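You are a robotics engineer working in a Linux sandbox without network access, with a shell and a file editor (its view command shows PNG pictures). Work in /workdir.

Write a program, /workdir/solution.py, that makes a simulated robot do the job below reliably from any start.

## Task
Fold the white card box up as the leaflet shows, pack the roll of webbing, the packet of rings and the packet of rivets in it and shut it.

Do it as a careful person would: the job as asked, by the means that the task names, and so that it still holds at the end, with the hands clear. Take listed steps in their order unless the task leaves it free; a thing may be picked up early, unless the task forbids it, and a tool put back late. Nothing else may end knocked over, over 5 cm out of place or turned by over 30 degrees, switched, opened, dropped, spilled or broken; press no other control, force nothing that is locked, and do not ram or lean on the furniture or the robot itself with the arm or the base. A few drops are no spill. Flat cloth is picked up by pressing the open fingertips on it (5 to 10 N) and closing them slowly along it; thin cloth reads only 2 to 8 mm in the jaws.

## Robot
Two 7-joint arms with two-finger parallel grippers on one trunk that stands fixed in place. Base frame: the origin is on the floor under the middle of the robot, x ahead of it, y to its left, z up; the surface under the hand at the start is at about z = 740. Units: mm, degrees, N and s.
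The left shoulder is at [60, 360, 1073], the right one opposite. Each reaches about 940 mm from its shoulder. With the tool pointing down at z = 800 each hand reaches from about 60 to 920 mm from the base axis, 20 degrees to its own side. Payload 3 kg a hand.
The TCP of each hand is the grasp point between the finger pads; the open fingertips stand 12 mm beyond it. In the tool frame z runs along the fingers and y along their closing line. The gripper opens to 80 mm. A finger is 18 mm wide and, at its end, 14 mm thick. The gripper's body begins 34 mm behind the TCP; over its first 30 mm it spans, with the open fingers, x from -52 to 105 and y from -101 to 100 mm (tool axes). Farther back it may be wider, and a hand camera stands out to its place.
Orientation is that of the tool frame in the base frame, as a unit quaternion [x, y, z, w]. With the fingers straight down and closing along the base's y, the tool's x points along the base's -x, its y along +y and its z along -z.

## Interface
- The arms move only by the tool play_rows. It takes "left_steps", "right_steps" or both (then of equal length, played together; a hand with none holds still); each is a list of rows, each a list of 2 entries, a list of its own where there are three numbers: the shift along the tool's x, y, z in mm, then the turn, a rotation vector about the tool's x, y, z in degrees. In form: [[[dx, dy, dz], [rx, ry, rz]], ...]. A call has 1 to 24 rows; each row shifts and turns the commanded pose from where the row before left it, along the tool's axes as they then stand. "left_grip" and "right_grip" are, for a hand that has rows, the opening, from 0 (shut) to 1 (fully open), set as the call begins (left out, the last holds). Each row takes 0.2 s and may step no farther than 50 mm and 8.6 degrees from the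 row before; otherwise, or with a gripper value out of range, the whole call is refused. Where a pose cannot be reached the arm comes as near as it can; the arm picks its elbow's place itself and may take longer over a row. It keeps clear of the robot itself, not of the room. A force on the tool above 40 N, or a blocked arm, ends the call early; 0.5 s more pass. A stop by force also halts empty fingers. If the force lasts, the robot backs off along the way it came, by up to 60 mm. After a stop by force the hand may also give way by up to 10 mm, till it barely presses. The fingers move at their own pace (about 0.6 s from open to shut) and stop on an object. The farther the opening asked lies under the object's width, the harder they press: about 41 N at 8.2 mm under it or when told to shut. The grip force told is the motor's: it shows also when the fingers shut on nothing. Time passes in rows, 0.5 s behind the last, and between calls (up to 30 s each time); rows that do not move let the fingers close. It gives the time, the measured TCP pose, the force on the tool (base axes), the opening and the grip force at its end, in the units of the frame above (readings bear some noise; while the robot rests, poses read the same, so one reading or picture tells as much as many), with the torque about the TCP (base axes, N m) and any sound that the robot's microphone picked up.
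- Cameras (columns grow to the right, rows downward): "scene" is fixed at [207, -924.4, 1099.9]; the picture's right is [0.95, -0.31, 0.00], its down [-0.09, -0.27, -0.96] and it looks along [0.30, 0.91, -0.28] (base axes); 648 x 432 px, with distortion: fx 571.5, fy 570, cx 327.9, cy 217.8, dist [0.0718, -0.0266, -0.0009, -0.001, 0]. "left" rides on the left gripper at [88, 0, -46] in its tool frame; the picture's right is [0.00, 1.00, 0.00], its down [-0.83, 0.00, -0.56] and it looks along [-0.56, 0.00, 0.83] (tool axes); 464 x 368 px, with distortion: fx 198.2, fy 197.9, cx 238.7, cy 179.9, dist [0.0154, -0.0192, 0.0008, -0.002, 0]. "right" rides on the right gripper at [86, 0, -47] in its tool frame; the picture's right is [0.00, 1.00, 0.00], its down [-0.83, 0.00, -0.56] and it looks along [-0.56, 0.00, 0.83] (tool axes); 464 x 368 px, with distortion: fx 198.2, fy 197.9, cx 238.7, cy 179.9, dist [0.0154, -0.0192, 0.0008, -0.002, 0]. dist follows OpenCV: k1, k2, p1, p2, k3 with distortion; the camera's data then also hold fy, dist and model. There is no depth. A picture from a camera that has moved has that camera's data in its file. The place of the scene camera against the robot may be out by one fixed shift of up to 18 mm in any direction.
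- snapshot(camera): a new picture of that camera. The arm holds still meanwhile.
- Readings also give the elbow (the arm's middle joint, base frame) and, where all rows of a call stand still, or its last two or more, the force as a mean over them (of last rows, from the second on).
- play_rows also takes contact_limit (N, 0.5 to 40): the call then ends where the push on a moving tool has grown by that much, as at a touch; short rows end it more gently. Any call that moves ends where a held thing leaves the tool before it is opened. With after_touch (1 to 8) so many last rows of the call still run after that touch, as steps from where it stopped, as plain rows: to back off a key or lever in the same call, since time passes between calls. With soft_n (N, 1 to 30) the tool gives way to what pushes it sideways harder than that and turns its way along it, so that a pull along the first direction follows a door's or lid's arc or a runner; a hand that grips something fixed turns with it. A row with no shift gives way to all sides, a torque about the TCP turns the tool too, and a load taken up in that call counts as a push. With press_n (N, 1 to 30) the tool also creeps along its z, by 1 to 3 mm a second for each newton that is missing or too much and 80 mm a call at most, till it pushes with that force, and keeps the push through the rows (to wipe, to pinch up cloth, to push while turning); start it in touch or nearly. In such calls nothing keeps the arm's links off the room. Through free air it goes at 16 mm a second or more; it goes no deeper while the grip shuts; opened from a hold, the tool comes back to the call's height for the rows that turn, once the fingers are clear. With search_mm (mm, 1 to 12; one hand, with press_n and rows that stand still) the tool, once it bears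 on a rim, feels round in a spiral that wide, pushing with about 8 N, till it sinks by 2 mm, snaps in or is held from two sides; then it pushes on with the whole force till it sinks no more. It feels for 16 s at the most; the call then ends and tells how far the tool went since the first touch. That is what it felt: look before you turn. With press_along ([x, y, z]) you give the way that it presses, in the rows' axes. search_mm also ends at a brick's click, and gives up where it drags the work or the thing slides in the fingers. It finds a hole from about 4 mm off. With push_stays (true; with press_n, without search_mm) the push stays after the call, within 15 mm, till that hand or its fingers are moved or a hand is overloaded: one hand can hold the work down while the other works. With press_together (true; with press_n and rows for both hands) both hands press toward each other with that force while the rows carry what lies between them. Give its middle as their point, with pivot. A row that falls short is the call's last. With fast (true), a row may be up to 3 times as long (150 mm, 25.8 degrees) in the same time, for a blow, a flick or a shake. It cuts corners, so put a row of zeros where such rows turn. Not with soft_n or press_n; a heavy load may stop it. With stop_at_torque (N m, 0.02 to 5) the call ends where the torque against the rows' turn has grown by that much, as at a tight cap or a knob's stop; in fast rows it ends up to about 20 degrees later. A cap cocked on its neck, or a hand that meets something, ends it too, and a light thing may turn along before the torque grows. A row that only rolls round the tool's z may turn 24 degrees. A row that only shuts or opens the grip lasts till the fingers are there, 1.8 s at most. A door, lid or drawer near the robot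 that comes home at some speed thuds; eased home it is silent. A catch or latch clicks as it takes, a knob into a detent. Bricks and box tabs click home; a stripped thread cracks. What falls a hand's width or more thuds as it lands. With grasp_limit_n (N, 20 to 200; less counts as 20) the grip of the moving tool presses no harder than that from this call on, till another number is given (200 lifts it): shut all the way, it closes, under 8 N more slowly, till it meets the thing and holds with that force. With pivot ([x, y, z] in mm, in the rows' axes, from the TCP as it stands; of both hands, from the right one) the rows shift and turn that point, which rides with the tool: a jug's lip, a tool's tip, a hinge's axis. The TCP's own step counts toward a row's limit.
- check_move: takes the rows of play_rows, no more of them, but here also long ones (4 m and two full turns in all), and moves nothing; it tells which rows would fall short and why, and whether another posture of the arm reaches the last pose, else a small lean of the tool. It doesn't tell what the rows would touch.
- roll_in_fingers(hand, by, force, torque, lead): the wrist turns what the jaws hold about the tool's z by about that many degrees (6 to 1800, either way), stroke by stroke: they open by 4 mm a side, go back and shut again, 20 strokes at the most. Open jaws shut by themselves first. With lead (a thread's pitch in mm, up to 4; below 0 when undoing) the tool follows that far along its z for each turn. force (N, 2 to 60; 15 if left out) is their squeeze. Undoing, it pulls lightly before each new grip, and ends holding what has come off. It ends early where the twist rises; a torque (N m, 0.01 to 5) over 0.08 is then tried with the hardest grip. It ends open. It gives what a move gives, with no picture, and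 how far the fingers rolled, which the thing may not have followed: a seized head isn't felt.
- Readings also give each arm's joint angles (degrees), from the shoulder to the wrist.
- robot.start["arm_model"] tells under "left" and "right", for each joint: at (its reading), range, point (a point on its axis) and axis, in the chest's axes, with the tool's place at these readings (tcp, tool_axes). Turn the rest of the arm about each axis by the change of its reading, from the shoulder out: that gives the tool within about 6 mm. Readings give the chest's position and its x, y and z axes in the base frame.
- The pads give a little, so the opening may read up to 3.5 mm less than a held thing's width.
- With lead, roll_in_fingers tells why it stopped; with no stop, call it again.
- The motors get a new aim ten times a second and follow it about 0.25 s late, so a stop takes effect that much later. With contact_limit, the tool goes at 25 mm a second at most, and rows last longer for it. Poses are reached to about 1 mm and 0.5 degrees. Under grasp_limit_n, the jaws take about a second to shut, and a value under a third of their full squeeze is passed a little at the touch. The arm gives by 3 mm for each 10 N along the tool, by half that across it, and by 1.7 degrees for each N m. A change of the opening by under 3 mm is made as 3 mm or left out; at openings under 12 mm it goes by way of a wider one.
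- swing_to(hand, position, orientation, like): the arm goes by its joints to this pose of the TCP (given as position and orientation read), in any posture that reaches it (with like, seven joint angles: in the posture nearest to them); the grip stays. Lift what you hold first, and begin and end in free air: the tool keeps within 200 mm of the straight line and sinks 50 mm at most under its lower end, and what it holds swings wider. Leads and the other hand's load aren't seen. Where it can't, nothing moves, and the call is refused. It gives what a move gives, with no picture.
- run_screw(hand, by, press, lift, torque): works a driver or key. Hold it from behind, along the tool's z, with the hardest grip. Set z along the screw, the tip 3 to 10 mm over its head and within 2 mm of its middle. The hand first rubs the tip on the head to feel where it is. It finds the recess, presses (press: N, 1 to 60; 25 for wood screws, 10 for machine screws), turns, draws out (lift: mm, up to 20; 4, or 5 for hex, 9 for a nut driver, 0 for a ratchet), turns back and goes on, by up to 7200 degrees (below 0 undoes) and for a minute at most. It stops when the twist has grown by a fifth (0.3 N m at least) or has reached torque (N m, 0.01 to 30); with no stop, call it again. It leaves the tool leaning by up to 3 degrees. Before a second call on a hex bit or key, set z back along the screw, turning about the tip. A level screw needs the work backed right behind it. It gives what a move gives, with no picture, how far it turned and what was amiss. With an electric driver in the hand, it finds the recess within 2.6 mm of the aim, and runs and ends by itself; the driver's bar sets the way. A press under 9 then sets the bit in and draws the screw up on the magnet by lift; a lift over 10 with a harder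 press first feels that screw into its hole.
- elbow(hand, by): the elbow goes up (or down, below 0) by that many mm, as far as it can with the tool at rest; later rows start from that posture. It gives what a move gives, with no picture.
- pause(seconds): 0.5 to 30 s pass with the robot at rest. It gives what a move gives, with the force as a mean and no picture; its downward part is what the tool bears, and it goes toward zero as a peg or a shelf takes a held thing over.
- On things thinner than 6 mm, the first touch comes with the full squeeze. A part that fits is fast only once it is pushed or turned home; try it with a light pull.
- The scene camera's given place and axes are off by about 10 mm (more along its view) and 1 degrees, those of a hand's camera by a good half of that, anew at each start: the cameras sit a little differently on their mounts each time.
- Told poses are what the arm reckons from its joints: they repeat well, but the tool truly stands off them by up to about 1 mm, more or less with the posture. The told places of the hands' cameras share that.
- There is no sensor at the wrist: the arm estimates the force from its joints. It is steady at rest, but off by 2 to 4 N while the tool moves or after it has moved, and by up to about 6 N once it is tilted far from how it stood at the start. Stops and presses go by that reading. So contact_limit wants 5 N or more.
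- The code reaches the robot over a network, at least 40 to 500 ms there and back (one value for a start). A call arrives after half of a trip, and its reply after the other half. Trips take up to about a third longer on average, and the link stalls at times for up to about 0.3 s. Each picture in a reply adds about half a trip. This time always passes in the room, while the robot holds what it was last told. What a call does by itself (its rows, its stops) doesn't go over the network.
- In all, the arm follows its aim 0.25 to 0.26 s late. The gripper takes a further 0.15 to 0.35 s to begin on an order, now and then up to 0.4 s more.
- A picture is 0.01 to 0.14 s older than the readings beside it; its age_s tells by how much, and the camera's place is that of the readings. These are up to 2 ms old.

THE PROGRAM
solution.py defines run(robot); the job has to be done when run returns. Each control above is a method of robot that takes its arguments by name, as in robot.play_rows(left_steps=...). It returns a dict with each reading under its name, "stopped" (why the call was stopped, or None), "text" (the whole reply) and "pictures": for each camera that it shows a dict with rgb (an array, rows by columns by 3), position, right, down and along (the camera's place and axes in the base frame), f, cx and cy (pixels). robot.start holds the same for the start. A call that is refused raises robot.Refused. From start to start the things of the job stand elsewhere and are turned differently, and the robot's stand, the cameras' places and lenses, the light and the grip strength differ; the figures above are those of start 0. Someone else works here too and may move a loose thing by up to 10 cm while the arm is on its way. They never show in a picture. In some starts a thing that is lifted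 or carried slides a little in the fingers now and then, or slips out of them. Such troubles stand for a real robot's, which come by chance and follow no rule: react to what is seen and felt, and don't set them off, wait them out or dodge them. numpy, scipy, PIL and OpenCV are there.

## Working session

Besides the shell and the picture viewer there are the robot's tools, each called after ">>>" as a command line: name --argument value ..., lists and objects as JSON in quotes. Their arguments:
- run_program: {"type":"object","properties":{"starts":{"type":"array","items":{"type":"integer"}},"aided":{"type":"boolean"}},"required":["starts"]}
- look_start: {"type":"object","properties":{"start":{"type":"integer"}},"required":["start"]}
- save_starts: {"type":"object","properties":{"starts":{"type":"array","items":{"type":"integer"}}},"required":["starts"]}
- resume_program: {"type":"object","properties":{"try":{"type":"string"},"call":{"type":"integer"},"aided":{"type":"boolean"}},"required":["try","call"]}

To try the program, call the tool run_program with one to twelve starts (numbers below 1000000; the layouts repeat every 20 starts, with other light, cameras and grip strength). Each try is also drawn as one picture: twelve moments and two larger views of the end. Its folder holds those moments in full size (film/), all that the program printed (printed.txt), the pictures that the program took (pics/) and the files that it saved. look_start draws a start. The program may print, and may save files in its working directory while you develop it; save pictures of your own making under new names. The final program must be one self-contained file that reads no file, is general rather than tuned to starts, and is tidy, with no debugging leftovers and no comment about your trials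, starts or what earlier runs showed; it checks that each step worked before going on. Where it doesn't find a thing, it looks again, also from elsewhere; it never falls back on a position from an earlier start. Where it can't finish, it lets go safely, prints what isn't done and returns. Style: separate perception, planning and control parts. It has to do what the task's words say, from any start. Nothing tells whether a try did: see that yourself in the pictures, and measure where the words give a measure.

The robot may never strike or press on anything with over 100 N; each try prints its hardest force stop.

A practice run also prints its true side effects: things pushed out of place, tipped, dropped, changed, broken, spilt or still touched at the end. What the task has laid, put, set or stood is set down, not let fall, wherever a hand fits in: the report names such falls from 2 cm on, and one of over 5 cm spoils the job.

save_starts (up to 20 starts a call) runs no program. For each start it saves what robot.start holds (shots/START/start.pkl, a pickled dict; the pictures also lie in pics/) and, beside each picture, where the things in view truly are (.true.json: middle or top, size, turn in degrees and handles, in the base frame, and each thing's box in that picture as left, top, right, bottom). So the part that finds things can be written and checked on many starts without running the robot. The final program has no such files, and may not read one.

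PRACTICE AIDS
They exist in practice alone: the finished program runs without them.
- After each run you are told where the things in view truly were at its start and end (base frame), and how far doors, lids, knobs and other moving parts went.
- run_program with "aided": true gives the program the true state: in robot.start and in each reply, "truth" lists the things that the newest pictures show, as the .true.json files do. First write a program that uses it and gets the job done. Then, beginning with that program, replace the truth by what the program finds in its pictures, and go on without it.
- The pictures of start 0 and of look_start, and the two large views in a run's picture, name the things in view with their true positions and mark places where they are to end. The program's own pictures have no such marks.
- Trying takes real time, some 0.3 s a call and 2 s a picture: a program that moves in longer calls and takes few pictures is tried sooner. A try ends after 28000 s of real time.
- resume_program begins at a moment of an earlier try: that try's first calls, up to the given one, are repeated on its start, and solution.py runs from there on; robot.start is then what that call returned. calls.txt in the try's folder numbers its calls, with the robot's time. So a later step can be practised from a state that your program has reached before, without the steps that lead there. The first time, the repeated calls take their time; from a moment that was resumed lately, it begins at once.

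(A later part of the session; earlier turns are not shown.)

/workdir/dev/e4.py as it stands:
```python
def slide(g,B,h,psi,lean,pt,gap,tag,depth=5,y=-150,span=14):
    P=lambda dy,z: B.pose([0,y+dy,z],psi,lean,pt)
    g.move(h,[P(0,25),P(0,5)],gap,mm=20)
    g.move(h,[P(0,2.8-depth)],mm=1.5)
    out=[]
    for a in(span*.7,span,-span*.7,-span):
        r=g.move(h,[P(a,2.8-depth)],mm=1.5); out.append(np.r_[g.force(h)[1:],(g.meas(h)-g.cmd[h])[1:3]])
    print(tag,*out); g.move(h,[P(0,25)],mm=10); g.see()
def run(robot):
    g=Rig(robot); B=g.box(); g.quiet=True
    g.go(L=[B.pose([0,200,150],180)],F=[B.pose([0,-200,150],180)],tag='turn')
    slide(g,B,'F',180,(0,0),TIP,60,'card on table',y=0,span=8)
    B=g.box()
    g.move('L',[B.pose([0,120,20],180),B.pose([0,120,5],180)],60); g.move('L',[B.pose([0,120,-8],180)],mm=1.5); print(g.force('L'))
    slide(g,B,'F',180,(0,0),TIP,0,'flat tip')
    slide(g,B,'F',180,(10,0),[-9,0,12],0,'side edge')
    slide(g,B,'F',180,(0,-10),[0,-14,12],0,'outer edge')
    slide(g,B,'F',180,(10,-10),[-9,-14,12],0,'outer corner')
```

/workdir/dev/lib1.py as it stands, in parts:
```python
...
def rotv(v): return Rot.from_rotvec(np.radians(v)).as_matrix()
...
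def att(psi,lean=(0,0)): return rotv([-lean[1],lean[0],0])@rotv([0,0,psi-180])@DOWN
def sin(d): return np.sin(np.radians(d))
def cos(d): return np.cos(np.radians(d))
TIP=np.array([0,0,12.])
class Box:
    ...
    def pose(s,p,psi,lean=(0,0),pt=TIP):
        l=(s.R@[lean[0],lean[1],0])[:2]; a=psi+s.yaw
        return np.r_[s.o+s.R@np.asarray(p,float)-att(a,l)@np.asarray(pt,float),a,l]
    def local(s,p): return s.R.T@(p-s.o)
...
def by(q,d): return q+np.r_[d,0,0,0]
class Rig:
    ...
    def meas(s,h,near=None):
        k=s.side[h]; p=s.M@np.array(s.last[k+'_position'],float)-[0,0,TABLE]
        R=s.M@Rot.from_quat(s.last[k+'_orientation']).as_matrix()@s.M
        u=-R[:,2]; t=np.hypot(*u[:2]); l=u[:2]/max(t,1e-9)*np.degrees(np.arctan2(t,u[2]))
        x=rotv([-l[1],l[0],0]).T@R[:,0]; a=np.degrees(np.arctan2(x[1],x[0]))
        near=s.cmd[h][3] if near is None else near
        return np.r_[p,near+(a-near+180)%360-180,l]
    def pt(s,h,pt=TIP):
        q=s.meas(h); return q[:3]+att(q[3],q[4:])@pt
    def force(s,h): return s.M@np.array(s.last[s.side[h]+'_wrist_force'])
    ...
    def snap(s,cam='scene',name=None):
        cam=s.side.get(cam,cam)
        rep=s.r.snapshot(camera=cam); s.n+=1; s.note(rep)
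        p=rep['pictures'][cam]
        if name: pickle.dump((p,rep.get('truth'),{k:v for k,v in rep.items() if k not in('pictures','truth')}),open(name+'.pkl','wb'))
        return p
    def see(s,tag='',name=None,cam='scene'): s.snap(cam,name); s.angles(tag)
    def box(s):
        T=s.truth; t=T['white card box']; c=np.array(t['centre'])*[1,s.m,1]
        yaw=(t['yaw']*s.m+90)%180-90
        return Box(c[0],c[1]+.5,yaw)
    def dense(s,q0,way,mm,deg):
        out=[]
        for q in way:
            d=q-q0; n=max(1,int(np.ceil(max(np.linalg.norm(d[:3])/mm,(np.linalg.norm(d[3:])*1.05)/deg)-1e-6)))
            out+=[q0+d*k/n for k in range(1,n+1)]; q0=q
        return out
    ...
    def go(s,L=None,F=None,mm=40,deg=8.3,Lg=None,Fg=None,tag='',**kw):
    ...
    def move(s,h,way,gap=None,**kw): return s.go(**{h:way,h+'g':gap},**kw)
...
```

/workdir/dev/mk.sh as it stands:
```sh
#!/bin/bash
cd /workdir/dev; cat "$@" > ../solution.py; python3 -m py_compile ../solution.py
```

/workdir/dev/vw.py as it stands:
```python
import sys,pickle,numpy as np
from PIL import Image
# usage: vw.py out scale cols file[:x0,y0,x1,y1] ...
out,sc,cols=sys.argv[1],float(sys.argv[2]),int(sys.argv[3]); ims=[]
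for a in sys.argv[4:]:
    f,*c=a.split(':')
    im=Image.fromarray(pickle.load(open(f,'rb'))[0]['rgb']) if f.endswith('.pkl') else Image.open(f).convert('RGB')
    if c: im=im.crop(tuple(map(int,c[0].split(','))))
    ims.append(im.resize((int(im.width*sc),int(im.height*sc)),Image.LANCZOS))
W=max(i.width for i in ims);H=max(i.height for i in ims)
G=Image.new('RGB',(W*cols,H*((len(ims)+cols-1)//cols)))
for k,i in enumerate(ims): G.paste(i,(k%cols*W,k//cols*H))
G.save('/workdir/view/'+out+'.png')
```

>>> run_program --starts '[0]' --aided true

```text
start 0: the program ran to its end; ended at 85 s after 43 calls; force stops 3, the hardest at 43 N; side effects: none; picture: runs/019_start0/film.png
truly, at the start (base frame, mm): white card box middle [493.0, -49.0, 741.0], turned 0.0 degrees; roll of webbing middle [401.0, -391.0, 750.0], turned 9.0 degrees; white card box inside top [493.0, -48.0, 743.0], turned 0.0 degrees; packet of rings middle [683.0, -334.0, 750.0], turned 109.0 degrees; packet of rivets middle [546.0, 404.0, 750.0], turned -165.0 degrees; white card box lid middle [493.0, 170.0, 741.0], turned to 0.0 degrees (shut 90.0, open 0.0); white card box back wall middle [493.0, 63.0, 741.0], turned to -0.0 degrees (shut 90.0, open 0.0); white card box right lid wing middle [600.0, 173.0, 741.0], turned to 0.0 degrees (shut 90.0, open 0.0); white card box right back ear middle [610.0, 62.0, 741.0], turned to 0.0 degrees (shut 90.0, open 0.0); white card box left lid wing middle [386.0, 173.0, 741.0], turned to 0.0 degrees (shut 90.0, open 0.0); white card box lid flap middle [494.0, 272.0, 741.0], turned to 0.0 degrees (shut 90.0, open 0.0); white card box left back ear middle [376.0, 63.0, 741.0], turned to 0.0 degrees (shut 90.0, open 0.0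); white card box inner wall middle [492.0, -219.0, 741.0], turned to -0.0 degrees (shut 90.0, open 0.0); white card box right side middle [610.0, -50.0, 741.0], turned to 0.0 degrees (shut 90.0, open 0.0); white card box wall top middle [492.0, -191.0, 741.0], turned to -0.0 degrees (shut 90.0, open 0.0); white card box front wall middle [493.0, -162.0, 741.0], turned to -0.0 degrees (shut 90.0, open 0.0)
truly, at the end (base frame, mm): white card box middle [500.0, -103.0, 742.0], turned 0.0 degrees; roll of webbing middle [401.0, -391.0, 750.0], turned 9.0 degrees; white card box inside top [500.0, -101.0, 743.0], turned 0.0 degrees; packet of rings middle [683.0, -334.0, 750.0], turned 109.0 degrees; packet of rivets middle [546.0, 404.0, 750.0], turned -165.0 degrees; white card box front wall middle [499.0, -215.0, 742.0], turned to -0.0 degrees (shut 90.0, open 0.0); white card box wall top middle [499.0, -244.0, 742.0], turned to 0.2 degrees (shut 90.0, open 0.0); white card box inner wall middle [499.0, -272.0, 742.0], turned to 0.0 degrees (shut 90.0, open 0.0); white card box lid middle [501.0, 117.0, 741.0], turned to 0.0 degrees (shut 90.0, open 0.0); white card box left front ear middle [382.0, -215.0, 742.0], turned to 0.0 degrees (shut 90.0, open 0.0); white card box back wall middle [500.0, 10.0, 741.0], turned to -0.0 degrees (shut 90.0, open 0.0); white card box right front ear middle [616.0, -216.0, 742.0], turned to 0.0 degrees (shut 90.0, open 0.0); white card box right lid wing middle [608.0, 119.0, 742.0], turned to 0.0 degrees (shut 90.0, open 0.0); white card box left lid wing middle [394.0, 120.0, 742.0], turned to 0.0 degrees (shut 90.0, open 0.0); white card box left side middle [383.0, -102.0, 742.0], turned to 0.1 degrees (shut 90.0, open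 0.0); white card box lid flap middle [501.0, 219.0, 741.0], turned to 0.0 degrees (shut 90.0, open 0.0)
truly, parts that move: white card box lid turns from 90 (shut) to 0 (open) degrees: 0 at the start, 0 to 0 on the way, 0 at the end; white card box back wall turns from 90 (shut) to 0 (open) degrees: -0 at the start, -0 to -0 on the way, -0 at the end; white card box right lid wing turns from 90 (shut) to 0 (open) degrees: 0 at the start, 0 to 0 on the way, 0 at the end; white card box right back ear turns from 90 (shut) to 0 (open) degrees: 0 at the start, 0 to 0.2 on the way, 0.2 at the end; white card box left lid wing turns from 90 (shut) to 0 (open) degrees: 0 at the start, 0 to 0 on the way, 0 at the end; white card box lid flap turns from 90 (shut) to 0 (open) degrees: 0 at the start, 0 to 0 on the way, 0 at the end; white card box left back ear turns from 90 (shut) to 0 (open) degrees: 0 at the start, 0 to 0.2 on the way, 0.2 at the end; white card box inner wall turns from 90 (shut) to 0 (open) degrees: -0 at the start, -0 to 0.3 on the way, 0 at the end
[5]  t=10 L: d[-0.4 -0.1  0. ] F[0.3 0.4 0.6] g80.0 F: d[ 1.9 -3.1  5.9] F[-2.5  0.1  3. ] g60.0 STOP stopped in row 2 (right hand): the force on the tool passed its limit at 40 N (the readings are from after the stop); the commanded pose is now the me 
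card on table [-4.6 15.6 -1.   5.8] [0.1 3.  0.  0. ] [ 6.8 11.4  3.3  5.7] [ 5.5 10.4  2.8  5.5]
      [([493.0, -52.0, 741.0], 0.0, 0)]
[10]  t=18 L: d[ 3.7 40.2 84.1] F[-1.7 -1.3  4.5] g60.0 F: d[ -1.9 -16.  -17.9] F[ 0.6  3.2 -7.3] g60.0 STOP stopped in row 4 (left hand): the force on the tool passed its limit at 40 N (the readings are from after the stop) (hand on the other arm); the comma ['left hand out of reach, approached as far as the arm can: row 3 (row 3: the arm would meet the other arm; short by 26.0 mm and 0.0 degrees)']
[11]  t=23 L: d[ 7.   6.5 23.6] F[ 1.3 -1.5 -0.1] g60.0 F: d[ 0.1 -2.1 -2.4] F[-1.6 -0.2  0.8] g60.0 STOP stopped in row 22 (left hand): the force on the tool passed its limit at 43 N (the readings are from after the stop) (hand on the other arm); the comm 
[ 1.3 -1.5 -0.1]
flat tip [-7.1 15.  -1.6  5.6] [-7.9 15.  -2.1  5.6] [ 6.  13.4  3.   5.6] [ 6.3 11.8  3.2  5.5]
      [([495.0, -66.0, 742.0], 0.0, 0)]
side edge [-7.4 14.4 -2.6  5.2] [-6.8 14.  -2.5  5.5] [ 6.5 12.9  2.1  5.3] [ 6.2 12.9  2.3  5.5]
      [([497.0, -77.0, 742.0], 0.0, 0)]
outer edge [-4.4 10.4 -2.4  4.5] [-5.4 11.2 -2.2  4.5] [3.6 9.3 1.4 4.5] [ 4.3 10.9  0.8  4.4]
      [([499.0, -90.0, 742.0], 0.0, 0)]
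outer corner [-2.9  9.4 -2.4  3.8] [-3.3  9.2 -2.6  3.5] [ 2.8  6.9 -0.5  4.2] [ 2.1  7.9 -0.8  4. ]
      [([500.0, -103.0, 742.0], 0.0, 0)]
```

```bash
cd /workdir; python3 - <<'EOF'
s=open('dev/e4.py').read()
s=s.replace("""    slide(g,B,'F',180,(0,0),TIP,60,'card on table',y=0,span=8)
    B=g.box()
""","").replace("B.pose([0,120,20],180),B.pose([0,120,5],180)","B.pose([0,220,20],180),B.pose([0,220,5],180)").replace("B.pose([0,120,-8],180)","B.pose([0,220,-7],180)").replace("y=-150","y=-30").replace("depth=5","depth=4")
open('dev/e4.py','w').write(s)
EOF
dev/mk.sh lib1.py e4.py
```

```text
(no output)
```

>>> run_program --starts '[0]' --aided true

```text
start 0: the program ran to its end; ended at 69 s after 35 calls; force stops 0; side effects: set box lid is still touched; picture: runs/020_start0/film.png
truly, at the start (base frame, mm): white card box middle [493.0, -49.0, 741.0], turned 0.0 degrees; roll of webbing middle [401.0, -391.0, 750.0], turned 9.0 degrees; white card box inside top [493.0, -48.0, 743.0], turned 0.0 degrees; packet of rings middle [683.0, -334.0, 750.0], turned 109.0 degrees; packet of rivets middle [546.0, 404.0, 750.0], turned -165.0 degrees; white card box lid middle [493.0, 170.0, 741.0], turned to 0.0 degrees (shut 90.0, open 0.0); white card box back wall middle [493.0, 63.0, 741.0], turned to -0.0 degrees (shut 90.0, open 0.0); white card box right lid wing middle [600.0, 173.0, 741.0], turned to 0.0 degrees (shut 90.0, open 0.0); white card box right back ear middle [610.0, 62.0, 741.0], turned to 0.0 degrees (shut 90.0, open 0.0); white card box left lid wing middle [386.0, 173.0, 741.0], turned to 0.0 degrees (shut 90.0, open 0.0); white card box lid flap middle [494.0, 272.0, 741.0], turned to 0.0 degrees (shut 90.0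, open 0.0); white card box left back ear middle [376.0, 63.0, 741.0], turned to 0.0 degrees (shut 90.0, open 0.0); white card box inner wall middle [492.0, -219.0, 741.0], turned to -0.0 degrees (shut 90.0, open 0.0); white card box right side middle [610.0, -50.0, 741.0], turned to 0.0 degrees (shut 90.0, open 0.0); white card box wall top middle [492.0, -191.0, 741.0], turned to -0.0 degrees (shut 90.0, open 0.0); white card box front wall middle [493.0, -162.0, 741.0], turned to -0.0 degrees (shut 90.0, open 0.0)
truly, at the end (base frame, mm): white card box middle [493.0, -50.0, 741.0], turned 0.0 degrees; roll of webbing middle [401.0, -391.0, 750.0], turned 9.0 degrees; white card box inside top [493.0, -48.0, 743.0], turned 0.0 degrees; packet of rings middle [683.0, -334.0, 750.0], turned 109.0 degrees; packet of rivets middle [546.0, 404.0, 750.0], turned -165.0 degrees; white card box lid middle [494.0, 169.0, 741.0], turned to 0.0 degrees (shut 90.0, open 0.0); white card box lid flap middle [495.0, 272.0, 741.0], turned to 0.1 degrees (shut 90.0, open 0.0); white card box front wall middle [493.0, -162.0, 742.0], turned to 0.0 degrees (shut 90.0, open 0.0); white card box left lid wing middle [387.0, 173.0, 742.0], turned to 0.2 degrees (shut 90.0, open 0.0); white card box right lid wing middle [601.0, 172.0, 741.0], turned to 0.1 degrees (shut 90.0, open 0.0); white card box back wall middle [494.0, 62.0, 741.0], turned to -0.0 degrees (shut 90.0, open 0.0); white card box left side middle [376.0, -50.0, 742.0], turned to 0.0 degrees (shut 90.0, open 0.0); white card box wall top middle [493.0, -191.0, 742.0], turned to -0.0 degrees (shut 90.0, open 0.0); white card box right side middle [611.0, -51.0, 742.0], turned to 0.0 degrees (shut 90.0, open 0.0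); white card box left front ear middle [376.0, -162.0, 742.0], turned to 0.0 degrees (shut 90.0, open 0.0); white card box inner wall middle [493.0, -220.0, 742.0], turned to -0.0 degrees (shut 90.0, open 0.0)
truly, parts that move: white card box lid turns from 90 (shut) to 0 (open) degrees: 0 at the start, 0 to 0 on the way, 0 at the end; white card box back wall turns from 90 (shut) to 0 (open) degrees: -0 at the start, -0.1 to -0 on the way, -0 at the end; white card box right lid wing turns from 90 (shut) to 0 (open) degrees: 0 at the start, 0 to 0.1 on the way, 0.1 at the end; white card box right back ear turns from 90 (shut) to 0 (open) degrees: 0 at the start, 0 to 0 on the way, 0 at the end; white card box left lid wing turns from 90 (shut) to 0 (open) degrees: 0 at the start, 0 to 0.2 on the way, 0.2 at the end; white card box lid flap turns from 90 (shut) to 0 (open) degrees: 0 at the start, 0 to 0.1 on the way, 0.1 at the end; white card box left back ear turns from 90 (shut) to 0 (open) degrees: 0 at the start, 0 to 0 on the way, 0 at the end; white card box inner wall turns from 90 (shut) to 0 (open) degrees: -0 at the start, -0 to -0 on the way, -0 at the end
[-7.5  3.3 26.5]
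flat tip [-10.2  12.2  -3.2   4.8] [-9.6 12.2 -3.   4.7] [6.3 8.5 3.4 4.9] [8.4 9.1 3.8 4.9]
      [([493.0, -50.0, 741.0], 0.0, 0)]
side edge [-8.3 11.  -3.   4.6] [-8.   9.3 -3.4  4.5] [6.7 9.5 3.1 4.6] [7.2 8.8 3.7 4.7]
      [([493.0, -50.0, 741.0], 0.0, 0)]
outer edge [-9.4  8.8 -3.5  3.5] [-9.   9.1 -3.   3.7] [5.3 5.8 2.3 4.1] [7.  7.8 2.9 4.2]
      [([493.0, -50.0, 741.0], 0.0, 0)]
outer corner [-4.8  5.6 -2.9  3.6] [-5.7  5.5 -2.7  3.6] [0.9 1.8 0.7 4. ] [2.7 3.8 0.  3.9]
      [([493.0, -50.0, 741.0], 0.0, 0)]
```

```bash
cd /workdir
cat > dev/geo.py <<'EOF'
def _mir(poly): return [(-x,y) for x,y in poly][::-1]
def _sym(half): return half+_mir(half)
PANELS={}  # name: parent, hinge point, axis, outline
PANELS['base']=(None,(0,0),(1,0),_sym([(91.5,-87),(91.5,86)]))
PANELS['fw']=('base',(0,-87),(-1,0),_sym([(93,-138),(93,-87)]))
PANELS['wt']=('fw',(0,-138),(-1,0),_sym([(90,-145),(90,-138)]))
PANELS['iw']=('wt',(0,-145),(-1,0),_sym([(86,-195),(88,-145)]))
PANELS['bw']=('base',(0,86),(1,0),_sym([(93,86),(93,137)]))
PANELS['l']=('bw',(0,137),(1,0),_sym([(87,137),(87,300)]))
PANELS['lf']=('l',(0,300),(1,0),_sym([(85,300),(75,342)]))
for _s,_n in((1,'r'),(-1,'l')):
    _f=(lambda p:p) if _s>0 else _mir
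    PANELS[_n+'s']=('base',(_s*91.5,0),(0,-_s),_f([(91.5,-83),(143.5,-83),(143.5,83),(91.5,83)]))
    PANELS[_n+'fe']=(_n+'s',(0,-83),(-1,0),_f([(94,-143),(132,-143),(143,-123),(143,-83),(94,-83)]))
    PANELS[_n+'be']=(_n+'s',(0,83),(1,0),_f([(94,83),(143,83),(143,119),(132,139),(94,139)]))
    PANELS[_n+'lw']=('l',(_s*87,0),(0,-_s),_f([(87,143),(105,149),(120,165),(129,187),(129,275),(87,292)]))
def place(ang):
    "rotation and shift of every panel, from flat card coordinates to the box frame"
    T={}
    for n,(par,h,ax,poly) in PANELS.items():
        if par is None: T[n]=(np.eye(3),np.zeros(3)); continue
        R=rotv(np.r_[ax,0]*ang.get(n,0.)); h=np.r_[h,1.4]; Rp,tp=T[par]
        T[n]=(Rp@R,Rp@(h-R@h)+tp)
    return T
def _fill(poly,step=3):
    import cv2
    P=np.array(poly,np.float32); lo,hi=P.min(0),P.max(0)
    pts=[(x,y) for x in np.arange(lo[0],hi[0],6) for y in np.arange(lo[1],hi[1],6) if cv2.pointPolygonTest(P,(float(x),float(y)),False)>0]
    for a,b in zip(P,np.roll(P,-1,0)): pts+=list(np.linspace(a,b,int(np.linalg.norm(b-a)/step)+2))
    return np.c_[np.array(pts),np.full(len(pts),1.4)]
CLOUD={n:_fill(v[3]) for n,v in PANELS.items()}
def parts(gap):
    w=gap/2
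    return dict(body=((-32,-101,-125),(32,101,-34)),cam=((72,-13,-68),(105,13,-34)),plate=((-52,-16,-100),(-32,16,-58)),
                fp=((-9,w,-34),(9,w+14,12)),fm=((-9,-w-14,-34),(9,-w,12)))
def sdf(P,lo,hi):
    d=np.maximum(np.array(lo)-P,P-np.array(hi)); return np.linalg.norm(np.maximum(d,0),axis=-1)+np.minimum(d.max(-1),0)
def _edges(lo,hi):
    g=[np.linspace(a,b,max(2,int((b-a)/8))) for a,b in zip(lo,hi)]
    P=np.stack(np.meshgrid(*g,indexing='ij'),-1).reshape(-1,3); return P[sdf(P,lo,hi)>-1e-6]
_HP=np.vstack([_edges(*parts(0)[k]) for k in('body','cam','plate')])
def hands_gap(a,b):
    P=(a[:3]+_HP@att(a[3],a[4:]).T-b[:3])@att(b[3],b[4:])
    return min(sdf(P,*parts(0)[k]).min() for k in('body','cam','plate'))
def clear(q,gap,ang,B=None,lim=4):
    B=B or Box(0,0,0); T=place(ang); R=att(q[3],q[4:]); out={}
    for n,(Rp,t) in T.items():
        P=((CLOUD[n]@Rp.T+t)@B.R.T+B.o-q[:3])@R
        for k,b in parts(gap).items():
            d=sdf(P,*b).min()-1.4
            if d<lim: out[k+'-'+n]=round(float(d),1)
    for k,b in parts(gap).items():
        d=(q[:3]+_edges(*b)@R.T)[:,2].min()
        if d<lim and k[0]!='f': out[k+'-table']=round(float(d),1)
    return out
_go=Rig.go
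def _checked(s,L=None,F=None,mm=40,deg=8.3,**kw):
    W={h:s.dense(s.cmd[h],w if isinstance(w,list) else [w],mm,deg) if w is not None else [s.cmd[h]] for h,w in(('L',L),('F',F))}
    n=max(len(w) for w in W.values())
    d=min(hands_gap(W['L'][min(i,len(W['L'])-1)],W['F'][min(i,len(W['F'])-1)]) for i in range(n))
    if d<8: raise SystemExit(print('HANDS TOO CLOSE',d,kw.get('tag')))
    return _go(s,L,F,mm,deg,**kw)
Rig.go=_checked
EOF
cat > dev/e3.py <<'EOF'
def side_fold(g,B,sx,h,o,psi_h,psi_o,zb=0.8,push=8,top=140):
    lead=np.array([-9,0,12.])   # camera points outward, so the leading edge is at -x
    sy=1 if o=='L' else -1
    hold=lambda z,dx=0: B.pose([-sx*30+dx,sy*25,z],psi_o,(-sx*10,0),pt=[9,0,12])
    P=lambda x,z,l=-1,y=-10,ly=0: B.pose([sx*x,sy*y,z],psi_h,(sx*l,-sy*ly),pt=lead)
    g.move(o,[hold(50),hold(8)],70); g.move(o,[hold(-4),hold(-4,sx*2)],mm=2,tag='hold')
    g.move(h,[P(128,70),P(128,8)],0,tag='above')
    g.move(h,[P(128,0)],mm=2,tag='feel'); dz=g.pt(h,lead)[2]-2.7; print('dz',dz)
    g.move(h,[P(128,7),P(146.5,7),P(146.5,zb+dz+1.5)],mm=10)
    g.move(h,[P(146.5,zb+dz)],mm=.5,tag='low'); print(B.local(g.pt(h,lead)))
    g.move(h,[P(143.5-push,zb+dz)],mm=1.5,tag='push'); print(B.local(g.pt(h,lead)))
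    def arc(a,r,t=0): return 91.5+r*cos(a)-t*sin(a),1.4+r*sin(a)+t*cos(a)+dz
    for a0,a1 in((0,15),(15,30),(30,45),(45,60)):
        g.move(h,[P(*arc(a,52-push,zb-1.4)) for a in np.arange(a0+3,a1+.1,3)],tag=f'arc{a1}'); print(B.local(g.pt(h,lead))); g.see()
    g.move(h,[P(150,45),P(150,4)],mm=15,tag='back'); g.see('rest','a')
def run(robot):
    g=Rig(robot); B=g.box()
    g.go(L=[B.pose([-80,150,200],180)],F=[B.pose([170,-150,200],360)],tag='turn')
    side_fold(g,B,1,'F','L',360,180)
EOF
dev/mk.sh lib1.py geo.py e3.py
```

```text
(no output)
```

>>> run_program --starts '[0]' --aided true

```text
start 0: the program ran to its end; ended at 34 s after 18 calls; force stops 0; side effects: set box is still touched; picture: runs/021_start0/film.png
truly, at the start (base frame, mm): white card box middle [493.0, -49.0, 741.0], turned 0.0 degrees; roll of webbing middle [401.0, -391.0, 750.0], turned 9.0 degrees; white card box inside top [493.0, -48.0, 743.0], turned 0.0 degrees; packet of rings middle [683.0, -334.0, 750.0], turned 109.0 degrees; packet of rivets middle [546.0, 404.0, 750.0], turned -165.0 degrees; white card box lid middle [493.0, 170.0, 741.0], turned to 0.0 degrees (shut 90.0, open 0.0); white card box back wall middle [493.0, 63.0, 741.0], turned to -0.0 degrees (shut 90.0, open 0.0); white card box right lid wing middle [600.0, 173.0, 741.0], turned to 0.0 degrees (shut 90.0, open 0.0); white card box right back ear middle [610.0, 62.0, 741.0], turned to 0.0 degrees (shut 90.0, open 0.0); white card box left lid wing middle [386.0, 173.0, 741.0], turned to 0.0 degrees (shut 90.0, open 0.0); white card box lid flap middle [494.0, 272.0, 741.0], turned to 0.0 degrees (shut 90.0, open 0.0); white card box left back ear middle [376.0, 63.0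, 741.0], turned to 0.0 degrees (shut 90.0, open 0.0); white card box inner wall middle [492.0, -219.0, 741.0], turned to -0.0 degrees (shut 90.0, open 0.0); white card box right side middle [610.0, -50.0, 741.0], turned to 0.0 degrees (shut 90.0, open 0.0); white card box wall top middle [492.0, -191.0, 741.0], turned to -0.0 degrees (shut 90.0, open 0.0); white card box front wall middle [493.0, -162.0, 741.0], turned to -0.0 degrees (shut 90.0, open 0.0)
truly, at the end (base frame, mm): white card box middle [494.0, -51.0, 741.0], turned -1.0 degrees; roll of webbing middle [401.0, -391.0, 750.0], turned 9.0 degrees; white card box inside top [494.0, -49.0, 743.0], turned -1.0 degrees; packet of rings middle [683.0, -334.0, 750.0], turned 109.0 degrees; packet of rivets middle [546.0, 404.0, 750.0], turned -165.0 degrees; white card box right side middle [611.0, -52.0, 742.0], turned to 0.5 degrees (shut 90.0, open 0.0); white card box back wall middle [495.0, 61.0, 741.0], turned to 0.1 degrees (shut 90.0, open 0.0); white card box left side middle [377.0, -50.0, 742.0], turned to 0.1 degrees (shut 90.0, open 0.0); white card box right front ear middle [610.0, -165.0, 742.0], turned to 0.0 degrees (shut 90.0, open 0.0); white card box right back ear middle [612.0, 59.0, 742.0], turned to 0.1 degrees (shut 90.0, open 0.0); white card box left back ear middle [378.0, 62.0, 742.0], turned to 0.1 degrees (shut 90.0, open 0.0); white card box front wall middle [493.0, -163.0, 742.0], turned to 0.0 degrees (shut 90.0, open 0.0); white card box left front ear middle [376.0, -162.0, 742.0], turned to -0.0 degrees (shut 90.0, open 0.0); white card box wall top middle [492.0, -192.0, 742.0], turned to -0.0 degrees (shut 90.0, open 0.0); white card box lid middle [496.0, 168.0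, 742.0], turned to -0.0 degrees (shut 90.0, open 0.0); white card box inner wall middle [492.0, -221.0, 742.0], turned to -0.0 degrees (shut 90.0, open 0.0)
truly, parts that move: white card box lid turns from 90 (shut) to 0 (open) degrees: 0 at the start, -0.1 to 0 on the way, -0 at the end; white card box back wall turns from 90 (shut) to 0 (open) degrees: -0 at the start, -0 to 0.1 on the way, 0.1 at the end; white card box right lid wing turns from 90 (shut) to 0 (open) degrees: 0 at the start, 0 to 0 on the way, 0 at the end; white card box right back ear turns from 90 (shut) to 0 (open) degrees: 0 at the start, 0 to 0.1 on the way, 0.1 at the end; white card box left lid wing turns from 90 (shut) to 0 (open) degrees: 0 at the start, 0 to 0 on the way, 0 at the end; white card box lid flap turns from 90 (shut) to 0 (open) degrees: 0 at the start, 0 to 0 on the way, 0 at the end; white card box left back ear turns from 90 (shut) to 0 (open) degrees: 0 at the start, 0 to 0.1 on the way, 0.1 at the end; white card box inner wall turns from 90 (shut) to 0 (open) degrees: -0 at the start, -0 to -0 on the way, -0 at the end
[1] turn t=5 L: d[-0.6  0.4  0.3] F[ 0.8 -1.9 -0.2] g80.0 F: d[ 0.4 -0.9 -0.1] F[-3.7 -1.   0.2] g80.0  
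[3] hold t=10 L: d[-0.9 -1.7  6.6] F[-5.5  2.6 16.3] g70.0 F: d[-0.4 -0.3 -0.2] F[-1.7 -0.5 -0.2] g80.0  
[4] above t=13 L: d[-0.7 -1.8  6.6] F[-4.3  0.4 15.1] g70.0 F: d[ 0.4  0.6 -0.4] F[-2.   0.4  1.2] g0.0  
[5] feel t=15 L: d[-0.7 -1.8  6.6] F[-3.6  0.5 15. ] g70.0 F: d[ 1.3 -0.4  3.4] F[-4.2 -1.4  8.2] g0.0  
dz 0.7575873992316735
[7] low t=18 L: d[-0.6 -1.8  6.6] F[-4.   0.7 15.3] g70.0 F: d[ 0.5 -0.6 -0.5] F[-2.5  0.2 -0.3] g0.0  
[147.  -10.5   1.1]
[8] push t=21 L: d[-2.1 -2.2  6.8] F[-7.4  1.2 16.3] g70.0 F: d[ 5.8 -2.7  1.3] F[12.4  0.4 -0.5] g0.0  
[141.4 -12.6   2.8]
[9] arc15 t=23 L: d[-1.2 -2.1  6.8] F[-5.2  0.7 15.5] g70.0 F: d[-0.  -0.3 -0.5] F[-1.3 -0.5 -0.2] g0.0  
[134.1 -10.2  12.5]
      [([493.0, -51.0, 741.0], -1.0, 0)]
[11] arc30 t=26 L: d[-0.9 -2.1  6.8] F[-4.3  0.1 14.9] g70.0 F: d[ 0.5 -0.4 -1. ] F[-2.6 -1.1 -0.1] g0.0  
[130.4 -10.3  22.7]
      [([494.0, -51.0, 741.0], -1.0, 0)]
[13] arc45 t=28 L: d[-0.8 -2.1  6.8] F[-4.1  0.1 14.8] g70.0 F: d[ 0.4  0.1 -0.3] F[-2.6 -0.5  2.7] g0.0  
[123.4  -9.9  32.6]
      [([494.0, -51.0, 741.0], -1.0, 0)]
[15] arc60 t=31 L: d[-0.7 -2.2  6.8] F[-3.4  0.  14.5] g70.0 F: d[ 0.5 -0.6 -0.8] F[-2.2  0.5 -2.5] g0.0  
[114.5 -10.6  39.2]
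      [([494.0, -51.0, 741.0], -1.0, 0)]
[17] back t=33 L: d[-0.6 -2.3  6.9] F[-3.6 -0.2 14.6] g70.0 F: d[ 0.4 -0.2 -0.4] F[-2.2  2.1 -0.6] g0.0  
    rest  [([494.0, -51.0, 741.0], -1.0, 0)]
```

```bash
cd /workdir; cat runs/021_start0/calls.txt | cut -c1-150; cat > dev/e4.py <<'EOF'
def run(robot):
    g=Rig(robot); B=Box(493,-48.5,0); lead=np.array([-9,0,12.]); dz=.76; zb=.8
    P=lambda x,z,l=-1,y=-10: B.pose([x,y,z],360,(l,0),pt=lead)
    g.cmd['F']=P(135.5,zb+dz)
    def arc(a,r,t=0): return 91.5+r*cos(a)-t*sin(a),1.4+r*sin(a)+t*cos(a)+dz
    g.quiet=True
    g.see('',"b0",'F')
    for a in(1,2,3,4,6,8,10,13,16):
        g.move('F',[P(*arc(a,44,zb-1.4))]); g.snap('F',f'b{a}'); print(a,B.local(g.pt('F',lead)),g.force('F'),g.truth['white card box right side']['now'],g.truth['white card box right side']['centre'])
EOF
dev/mk.sh lib1.py geo.py e4.py
```

```text
1 5.3 s play_rows
2 7.9 s play_rows
3 10.1 s play_rows
4 13.4 s play_rows
5 15.2 s play_rows
6 17.0 s play_rows
7 18.5 s play_rows
8 21.0 s play_rows
9 22.9 s play_rows
10 23.5 s snapshot
11 25.6 s play_rows
12 26.0 s snapshot
13 28.1 s play_rows
14 28.5 s snapshot
15 30.7 s play_rows
16 31.0 s snapshot
17 33.3 s play_rows
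18 33.9 s snapshot
```

>>> resume_program --try "021_start0" --call 8 --aided true

```text
start 0: the program ran to its end; ended at 38 s after 19 calls; force stops 0; side effects: set box is still touched; picture: runs/022_start0/film.png
truly, at the start (base frame, mm): white card box middle [493.0, -49.0, 741.0], turned 0.0 degrees; roll of webbing middle [401.0, -391.0, 750.0], turned 9.0 degrees; white card box inside top [493.0, -48.0, 743.0], turned 0.0 degrees; packet of rings middle [683.0, -334.0, 750.0], turned 109.0 degrees; packet of rivets middle [546.0, 404.0, 750.0], turned -165.0 degrees; white card box lid middle [493.0, 170.0, 741.0], turned to 0.0 degrees (shut 90.0, open 0.0); white card box back wall middle [493.0, 63.0, 741.0], turned to -0.0 degrees (shut 90.0, open 0.0); white card box right lid wing middle [600.0, 173.0, 741.0], turned to 0.0 degrees (shut 90.0, open 0.0); white card box right back ear middle [610.0, 62.0, 741.0], turned to 0.0 degrees (shut 90.0, open 0.0); white card box left lid wing middle [386.0, 173.0, 741.0], turned to 0.0 degrees (shut 90.0, open 0.0); white card box lid flap middle [494.0, 272.0, 741.0], turned to 0.0 degrees (shut 90.0, open 0.0); white card box left back ear middle [376.0, 63.0, 741.0], turned to 0.0 degrees (shut 90.0, open 0.0); white card box inner wall middle [492.0, -219.0, 741.0], turned to -0.0 degrees (shut 90.0, open 0.0); white card box right side middle [610.0, -50.0, 741.0], turned to 0.0 degrees (shut 90.0, open 0.0); white card box wall top middle [492.0, -191.0, 741.0], turned to -0.0 degrees (shut 90.0, open 0.0); white card box front wall middle [493.0, -162.0, 741.0], turned to -0.0 degrees (shut 90.0, open 0.0)
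truly, at the end (base frame, mm): white card box middle [494.0, -51.0, 741.0], turned -1.0 degrees; roll of webbing middle [401.0, -391.0, 750.0], turned 9.0 degrees; white card box inside top [494.0, -49.0, 743.0], turned -1.0 degrees; packet of rings middle [683.0, -334.0, 750.0], turned 109.0 degrees; packet of rivets middle [546.0, 404.0, 750.0], turned -165.0 degrees; white card box right side middle [611.0, -52.0, 742.0], turned to 0.5 degrees (shut 90.0, open 0.0); white card box back wall middle [495.0, 61.0, 741.0], turned to 0.1 degrees (shut 90.0, open 0.0); white card box left side middle [377.0, -50.0, 742.0], turned to 0.1 degrees (shut 90.0, open 0.0); white card box right front ear middle [610.0, -165.0, 742.0], turned to 0.0 degrees (shut 90.0, open 0.0); white card box right back ear middle [612.0, 59.0, 742.0], turned to 0.1 degrees (shut 90.0, open 0.0); white card box left back ear middle [378.0, 62.0, 742.0], turned to 0.1 degrees (shut 90.0, open 0.0); white card box front wall middle [493.0, -163.0, 742.0], turned to 0.0 degrees (shut 90.0, open 0.0); white card box left front ear middle [376.0, -162.0, 742.0], turned to -0.0 degrees (shut 90.0, open 0.0); white card box wall top middle [492.0, -192.0, 742.0], turned to -0.0 degrees (shut 90.0, open 0.0); white card box lid middle [496.0, 168.0, 742.0], turned to -0.0 degrees (shut 90.0, open 0.0); white card box inner wall middle [492.0, -221.0, 742.0], turned to -0.0 degrees (shut 90.0, open 0.0)
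truly, parts that move: white card box lid turns from 90 (shut) to 0 (open) degrees: 0 at the start, -0.1 to 0 on the way, -0 at the end; white card box back wall turns from 90 (shut) to 0 (open) degrees: -0 at the start, -0 to 0.1 on the way, 0.1 at the end; white card box right lid wing turns from 90 (shut) to 0 (open) degrees: 0 at the start, 0 to 0 on the way, 0 at the end; white card box right back ear turns from 90 (shut) to 0 (open) degrees: 0 at the start, 0 to 0.1 on the way, 0.1 at the end; white card box left lid wing turns from 90 (shut) to 0 (open) degrees: 0 at the start, 0 to 0 on the way, 0 at the end; white card box lid flap turns from 90 (shut) to 0 (open) degrees: 0 at the start, 0 to 0 on the way, 0 at the end; white card box left back ear turns from 90 (shut) to 0 (open) degrees: 0 at the start, 0 to 0.1 on the way, 0.1 at the end; white card box inner wall turns from 90 (shut) to 0 (open) degrees: -0 at the start, -0 to -0 on the way, -0 at the end
     rs=2 [([493.0, -51.0, 741.0], -1.0, 0)]
1 [141.5 -12.5   3.1] [11.3 -1.6 -0.9] 2.2 [610.0, -53.0, 742.0]
2 [141.4 -12.5   3.2] [11.1 -1.5 -0.9] 2.2 [610.0, -53.0, 742.0]
3 [141.3 -12.5   4.3] [12.2 -0.2 -1.2] 3.5 [609.0, -53.0, 743.0]
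4 [141.2 -12.5   4.7] [11.  -1.9 -1.5] 4.0 [609.0, -53.0, 743.0]
6 [141.  -12.4   6.7] [11.2 -1.5 -1.5] 6.2 [609.0, -52.0, 744.0]
8 [135.7 -10.4   7.3] [-2.7 -1.  -0.4] 0.5 [611.0, -52.0, 742.0]
10 [135.3 -10.1   8.7] [-2.2  0.6 -0.3] 0.5 [611.0, -52.0, 742.0]
13 [134.9 -10.4  10.7] [-2.7 -0.6 -0.2] 0.5 [611.0, -52.0, 742.0]
16 [134.4 -10.   13.3] [-2.3  0.7 -1.2] 0.5 [611.0, -52.0, 742.0]
```

```bash
cd /workdir; R=runs/022_start0; python3 dev/vw.py a 4 2 $R/b0.pkl:170,190,310,270 $R/b4.pkl:170,190,310,270 $R/b6.pkl:170,190,310,270 $R/b8.pkl:170,190,310,270
```

```text
(no output)
```

View /workdir/view/a.png

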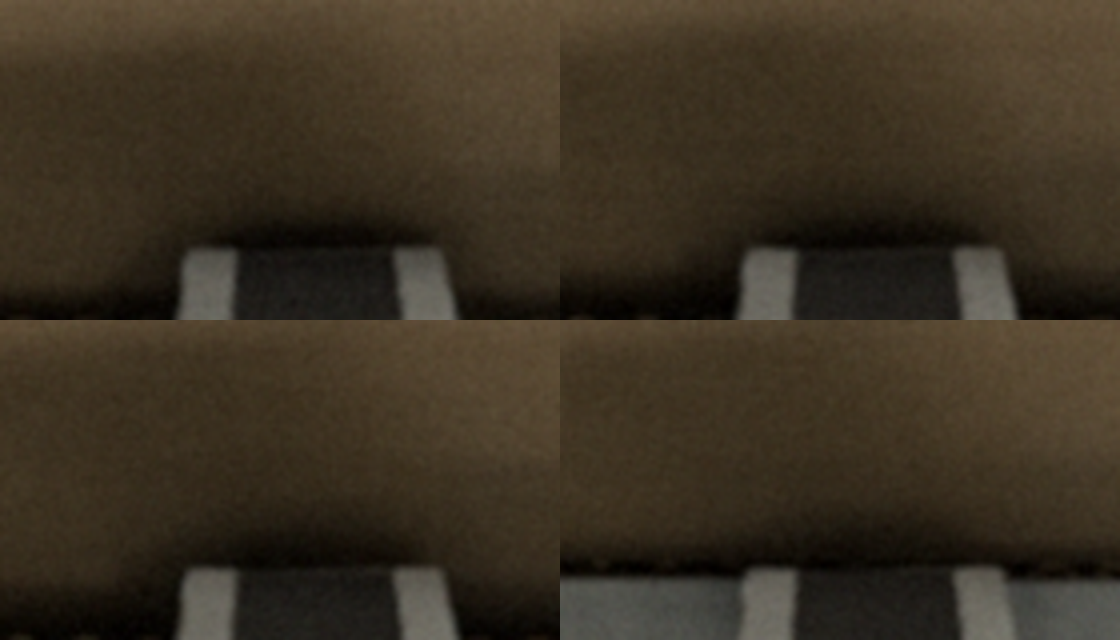

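```bash
cd /workdir; cat > dev/e4.py <<'EOF'
def trial(g,tag,psi,lean,lead,gap,push,zb,angs=(2,4,6,8,10,13)):
    g.snap('F'); B=g.box(); lead=np.array(lead,float)
    P=lambda x,z: B.pose([x,-10,z],psi,lean,pt=lead)
    low=lambda: min(g.pt('F',np.array([a,b,12.]))[2] for a in(-9,9) for b in(-gap/2-14,-gap/2,gap/2,gap/2+14))
    g.move('F',[P(120,15),P(120,7)],gap); g.move('F',[P(120,0)],mm=2); dz=low()-2.7
    g.move('F',[P(120,7),P(147,7),P(147,zb+dz+1.5)],mm=10)
    g.move('F',[P(147,zb+dz)],mm=.5); z0=g.pt('F',lead)[2]-dz; l0=low()-dz
    g.move('F',[P(143.5-push,zb+dz)],mm=1.5); f0=g.force('F')[0]; p0=B.local(g.pt('F',lead))
    def arc(a,r,t=0): return 91.5+r*cos(a)-t*sin(a),1.4+r*sin(a)+t*cos(a)+dz
    ok=0
    for a in angs:
        g.move('F',[P(*arc(a,52-push,zb-1.4))])
        if (g.meas('F')-g.cmd['F'])[0]<1.5: break
        ok=a
    g.snap('F')
    print(f'{tag} lean{lean} push{push}: dz {dz:.2f} edge z {z0:.2f} low {l0:.2f} F {f0} x {p0[0]:.1f} held to {ok} now',g.truth['white card box right side']['now'])
    q=g.cmd['F']; g.move('F',[by(q,[14,0,0]),by(q,[14,0,10])],mm=5); g.move('F',[P(150,25)])
def run(robot):
    g=Rig(robot); B=Box(493,-48.5,0); g.quiet=True
    g.cmd['L']=B.pose([-28,25,-4],180,(-10,0),pt=[9,0,12])
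    S=[-9,0,12]
    trial(g,'side',360,(-1,0),S,0,8,1.)
    trial(g,'side',360,(-6,0),S,0,8,1.)
    trial(g,'side',360,(3,0),S,0,8,1.8)
    trial(g,'side',360,(-1,0),S,0,4,1.)
    trial(g,'side corner',345,(-1,0),[-9,-14,12],0,8,1.)
    g.move('F',[B.pose([160,-10,30],270)])
    K=[0,-14,12]
    print(att(270)@K)
    trial(g,'back',270,(-1,0),K,0,8,1.)
    trial(g,'back',270,(-6,0),K,0,8,1.)
    trial(g,'back',270,(2,0),K,0,8,1.8)
    trial(g,'pad',270,(4,0),[0,20,12],40,8,1.8)
    trial(g,'pad',270,(3,0),[0,30,12],60,8,1.4)
EOF
dev/mk.sh lib1.py geo.py e4.py
```

```text
(no output)
```

>>> resume_program --try "021_start0" --call 4 --aided true

```text
start 0: the program ran to its end; ended at 100 s after 62 calls; force stops 0; side effects: set box is still touched; picture: runs/023_start0/film.png
truly, at the start (base frame, mm): white card box middle [493.0, -49.0, 741.0], turned 0.0 degrees; roll of webbing middle [401.0, -391.0, 750.0], turned 9.0 degrees; white card box inside top [493.0, -48.0, 743.0], turned 0.0 degrees; packet of rings middle [683.0, -334.0, 750.0], turned 109.0 degrees; packet of rivets middle [546.0, 404.0, 750.0], turned -165.0 degrees; white card box lid middle [493.0, 170.0, 741.0], turned to 0.0 degrees (shut 90.0, open 0.0); white card box back wall middle [493.0, 63.0, 741.0], turned to -0.0 degrees (shut 90.0, open 0.0); white card box right lid wing middle [600.0, 173.0, 741.0], turned to 0.0 degrees (shut 90.0, open 0.0); white card box right back ear middle [610.0, 62.0, 741.0], turned to 0.0 degrees (shut 90.0, open 0.0); white card box left lid wing middle [386.0, 173.0, 741.0], turned to 0.0 degrees (shut 90.0, open 0.0); white card box lid flap middle [494.0, 272.0, 741.0], turned to 0.0 degrees (shut 90.0, open 0.0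); white card box left back ear middle [376.0, 63.0, 741.0], turned to 0.0 degrees (shut 90.0, open 0.0); white card box inner wall middle [492.0, -219.0, 741.0], turned to -0.0 degrees (shut 90.0, open 0.0); white card box right side middle [610.0, -50.0, 741.0], turned to 0.0 degrees (shut 90.0, open 0.0); white card box wall top middle [492.0, -191.0, 741.0], turned to -0.0 degrees (shut 90.0, open 0.0); white card box front wall middle [493.0, -162.0, 741.0], turned to -0.0 degrees (shut 90.0, open 0.0)
truly, at the end (base frame, mm): white card box middle [495.0, -51.0, 741.0], turned -1.0 degrees; roll of webbing middle [401.0, -391.0, 750.0], turned 9.0 degrees; white card box inside top [495.0, -50.0, 743.0], turned -1.0 degrees; packet of rings middle [683.0, -334.0, 750.0], turned 109.0 degrees; packet of rivets middle [546.0, 404.0, 750.0], turned -165.0 degrees; white card box right side middle [612.0, -53.0, 741.0], turned to 0.0 degrees (shut 90.0, open 0.0); white card box back wall middle [496.0, 61.0, 741.0], turned to 0.0 degrees (shut 90.0, open 0.0); white card box left side middle [378.0, -50.0, 742.0], turned to 0.1 degrees (shut 90.0, open 0.0); white card box right front ear middle [610.0, -166.0, 742.0], turned to 0.1 degrees (shut 90.0, open 0.0); white card box left back ear middle [379.0, 62.0, 742.0], turned to 0.1 degrees (shut 90.0, open 0.0); white card box right back ear middle [613.0, 59.0, 742.0], turned to 0.1 degrees (shut 90.0, open 0.0); white card box front wall middle [493.0, -164.0, 742.0], turned to 0.0 degrees (shut 90.0, open 0.0); white card box left front ear middle [376.0, -162.0, 742.0], turned to -0.0 degrees (shut 90.0, open 0.0); white card box wall top middle [493.0, -193.0, 742.0], turned to -0.0 degrees (shut 90.0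, open 0.0); white card box lid middle [498.0, 168.0, 742.0], turned to -0.0 degrees (shut 90.0, open 0.0); white card box inner wall middle [492.0, -221.0, 742.0], turned to -0.0 degrees (shut 90.0, open 0.0)
truly, parts that move: white card box lid turns from 90 (shut) to 0 (open) degrees: 0 at the start, -0.1 to 0 on the way, -0 at the end; white card box back wall turns from 90 (shut) to 0 (open) degrees: -0 at the start, -0 to 0.1 on the way, 0 at the end; white card box right lid wing turns from 90 (shut) to 0 (open) degrees: 0 at the start, 0 to 0 on the way, 0 at the end; white card box right back ear turns from 90 (shut) to 0 (open) degrees: 0 at the start, 0 to 0.1 on the way, 0.1 at the end; white card box left lid wing turns from 90 (shut) to 0 (open) degrees: 0 at the start, 0 to 0 on the way, 0 at the end; white card box lid flap turns from 90 (shut) to 0 (open) degrees: 0 at the start, 0 to 0 on the way, 0 at the end; white card box left back ear turns from 90 (shut) to 0 (open) degrees: 0 at the start, 0 to 0.1 on the way, 0.1 at the end; white card box inner wall turns from 90 (shut) to 0 (open) degrees: -0 at the start, -0 to -0 on the way, -0 at the end
side lean(-1, 0) push8: dz 0.60 edge z 0.50 low 0.50 F 10.2 x 140.8 held to 8 now 0.4
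side lean(-6, 0) push8: dz 0.64 edge z 0.47 low 0.40 F 11.4 x 141.4 held to 13 now 11.3
side lean(3, 0) push8: dz 0.55 edge z 2.24 low 1.27 F 0.8 x 137.6 held to 0 now 0.0
side lean(-1, 0) push4: dz 0.82 edge z 0.70 low 0.70 F -0.1 x 142.0 held to 2 now 1.0
side corner lean(-1, 0) push8: dz 0.59 edge z 2.51 low 2.51 F 2.7 x 139.2 held to 0 now -0.0
[ 14.  -0. -12.]
HANDS TOO CLOSE -10.720785946326444 None
```

```bash
cd /workdir; python3 - <<'EOF'
s=open('dev/e4.py').read()
i=s.index("    S=[-9,0,12]")
s=s[:i]+"""    S=[-9,0,12]
    g.move('F',[B.pose([200,-10,30],360),B.pose([200,-10,30],270)])
    K=[0,14,12]
    A=(3,6,9,12)
    trial(g,'back',270,(-1,0),K,0,8,.9,A)
    trial(g,'back',270,(-6,0),K,0,8,.9,A)
    trial(g,'back',270,(-1,0),K,0,6,.9,A)
    trial(g,'pad',270,(3,0),[0,-30,12],60,6,1.4,A)
    trial(g,'pad',270,(3,0),[0,-30,12],60,8,1.4,A)
    trial(g,'back',270,(-6,0),K,0,8,.9,np.arange(4,50,4))
"""
s=s.replace("g.move('F',[P(120,15),P(120,7)],gap); g.move('F',[P(120,0)],mm=2)","g.move('F',[P(125,15),P(125,7)],gap); g.move('F',[P(125,0)],mm=2)").replace("P(120,7),P(147","P(125,7),P(147")
open('dev/e4.py','w').write(s)
EOF
dev/mk.sh lib1.py geo.py e4.py
```

```text
(no output)
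```

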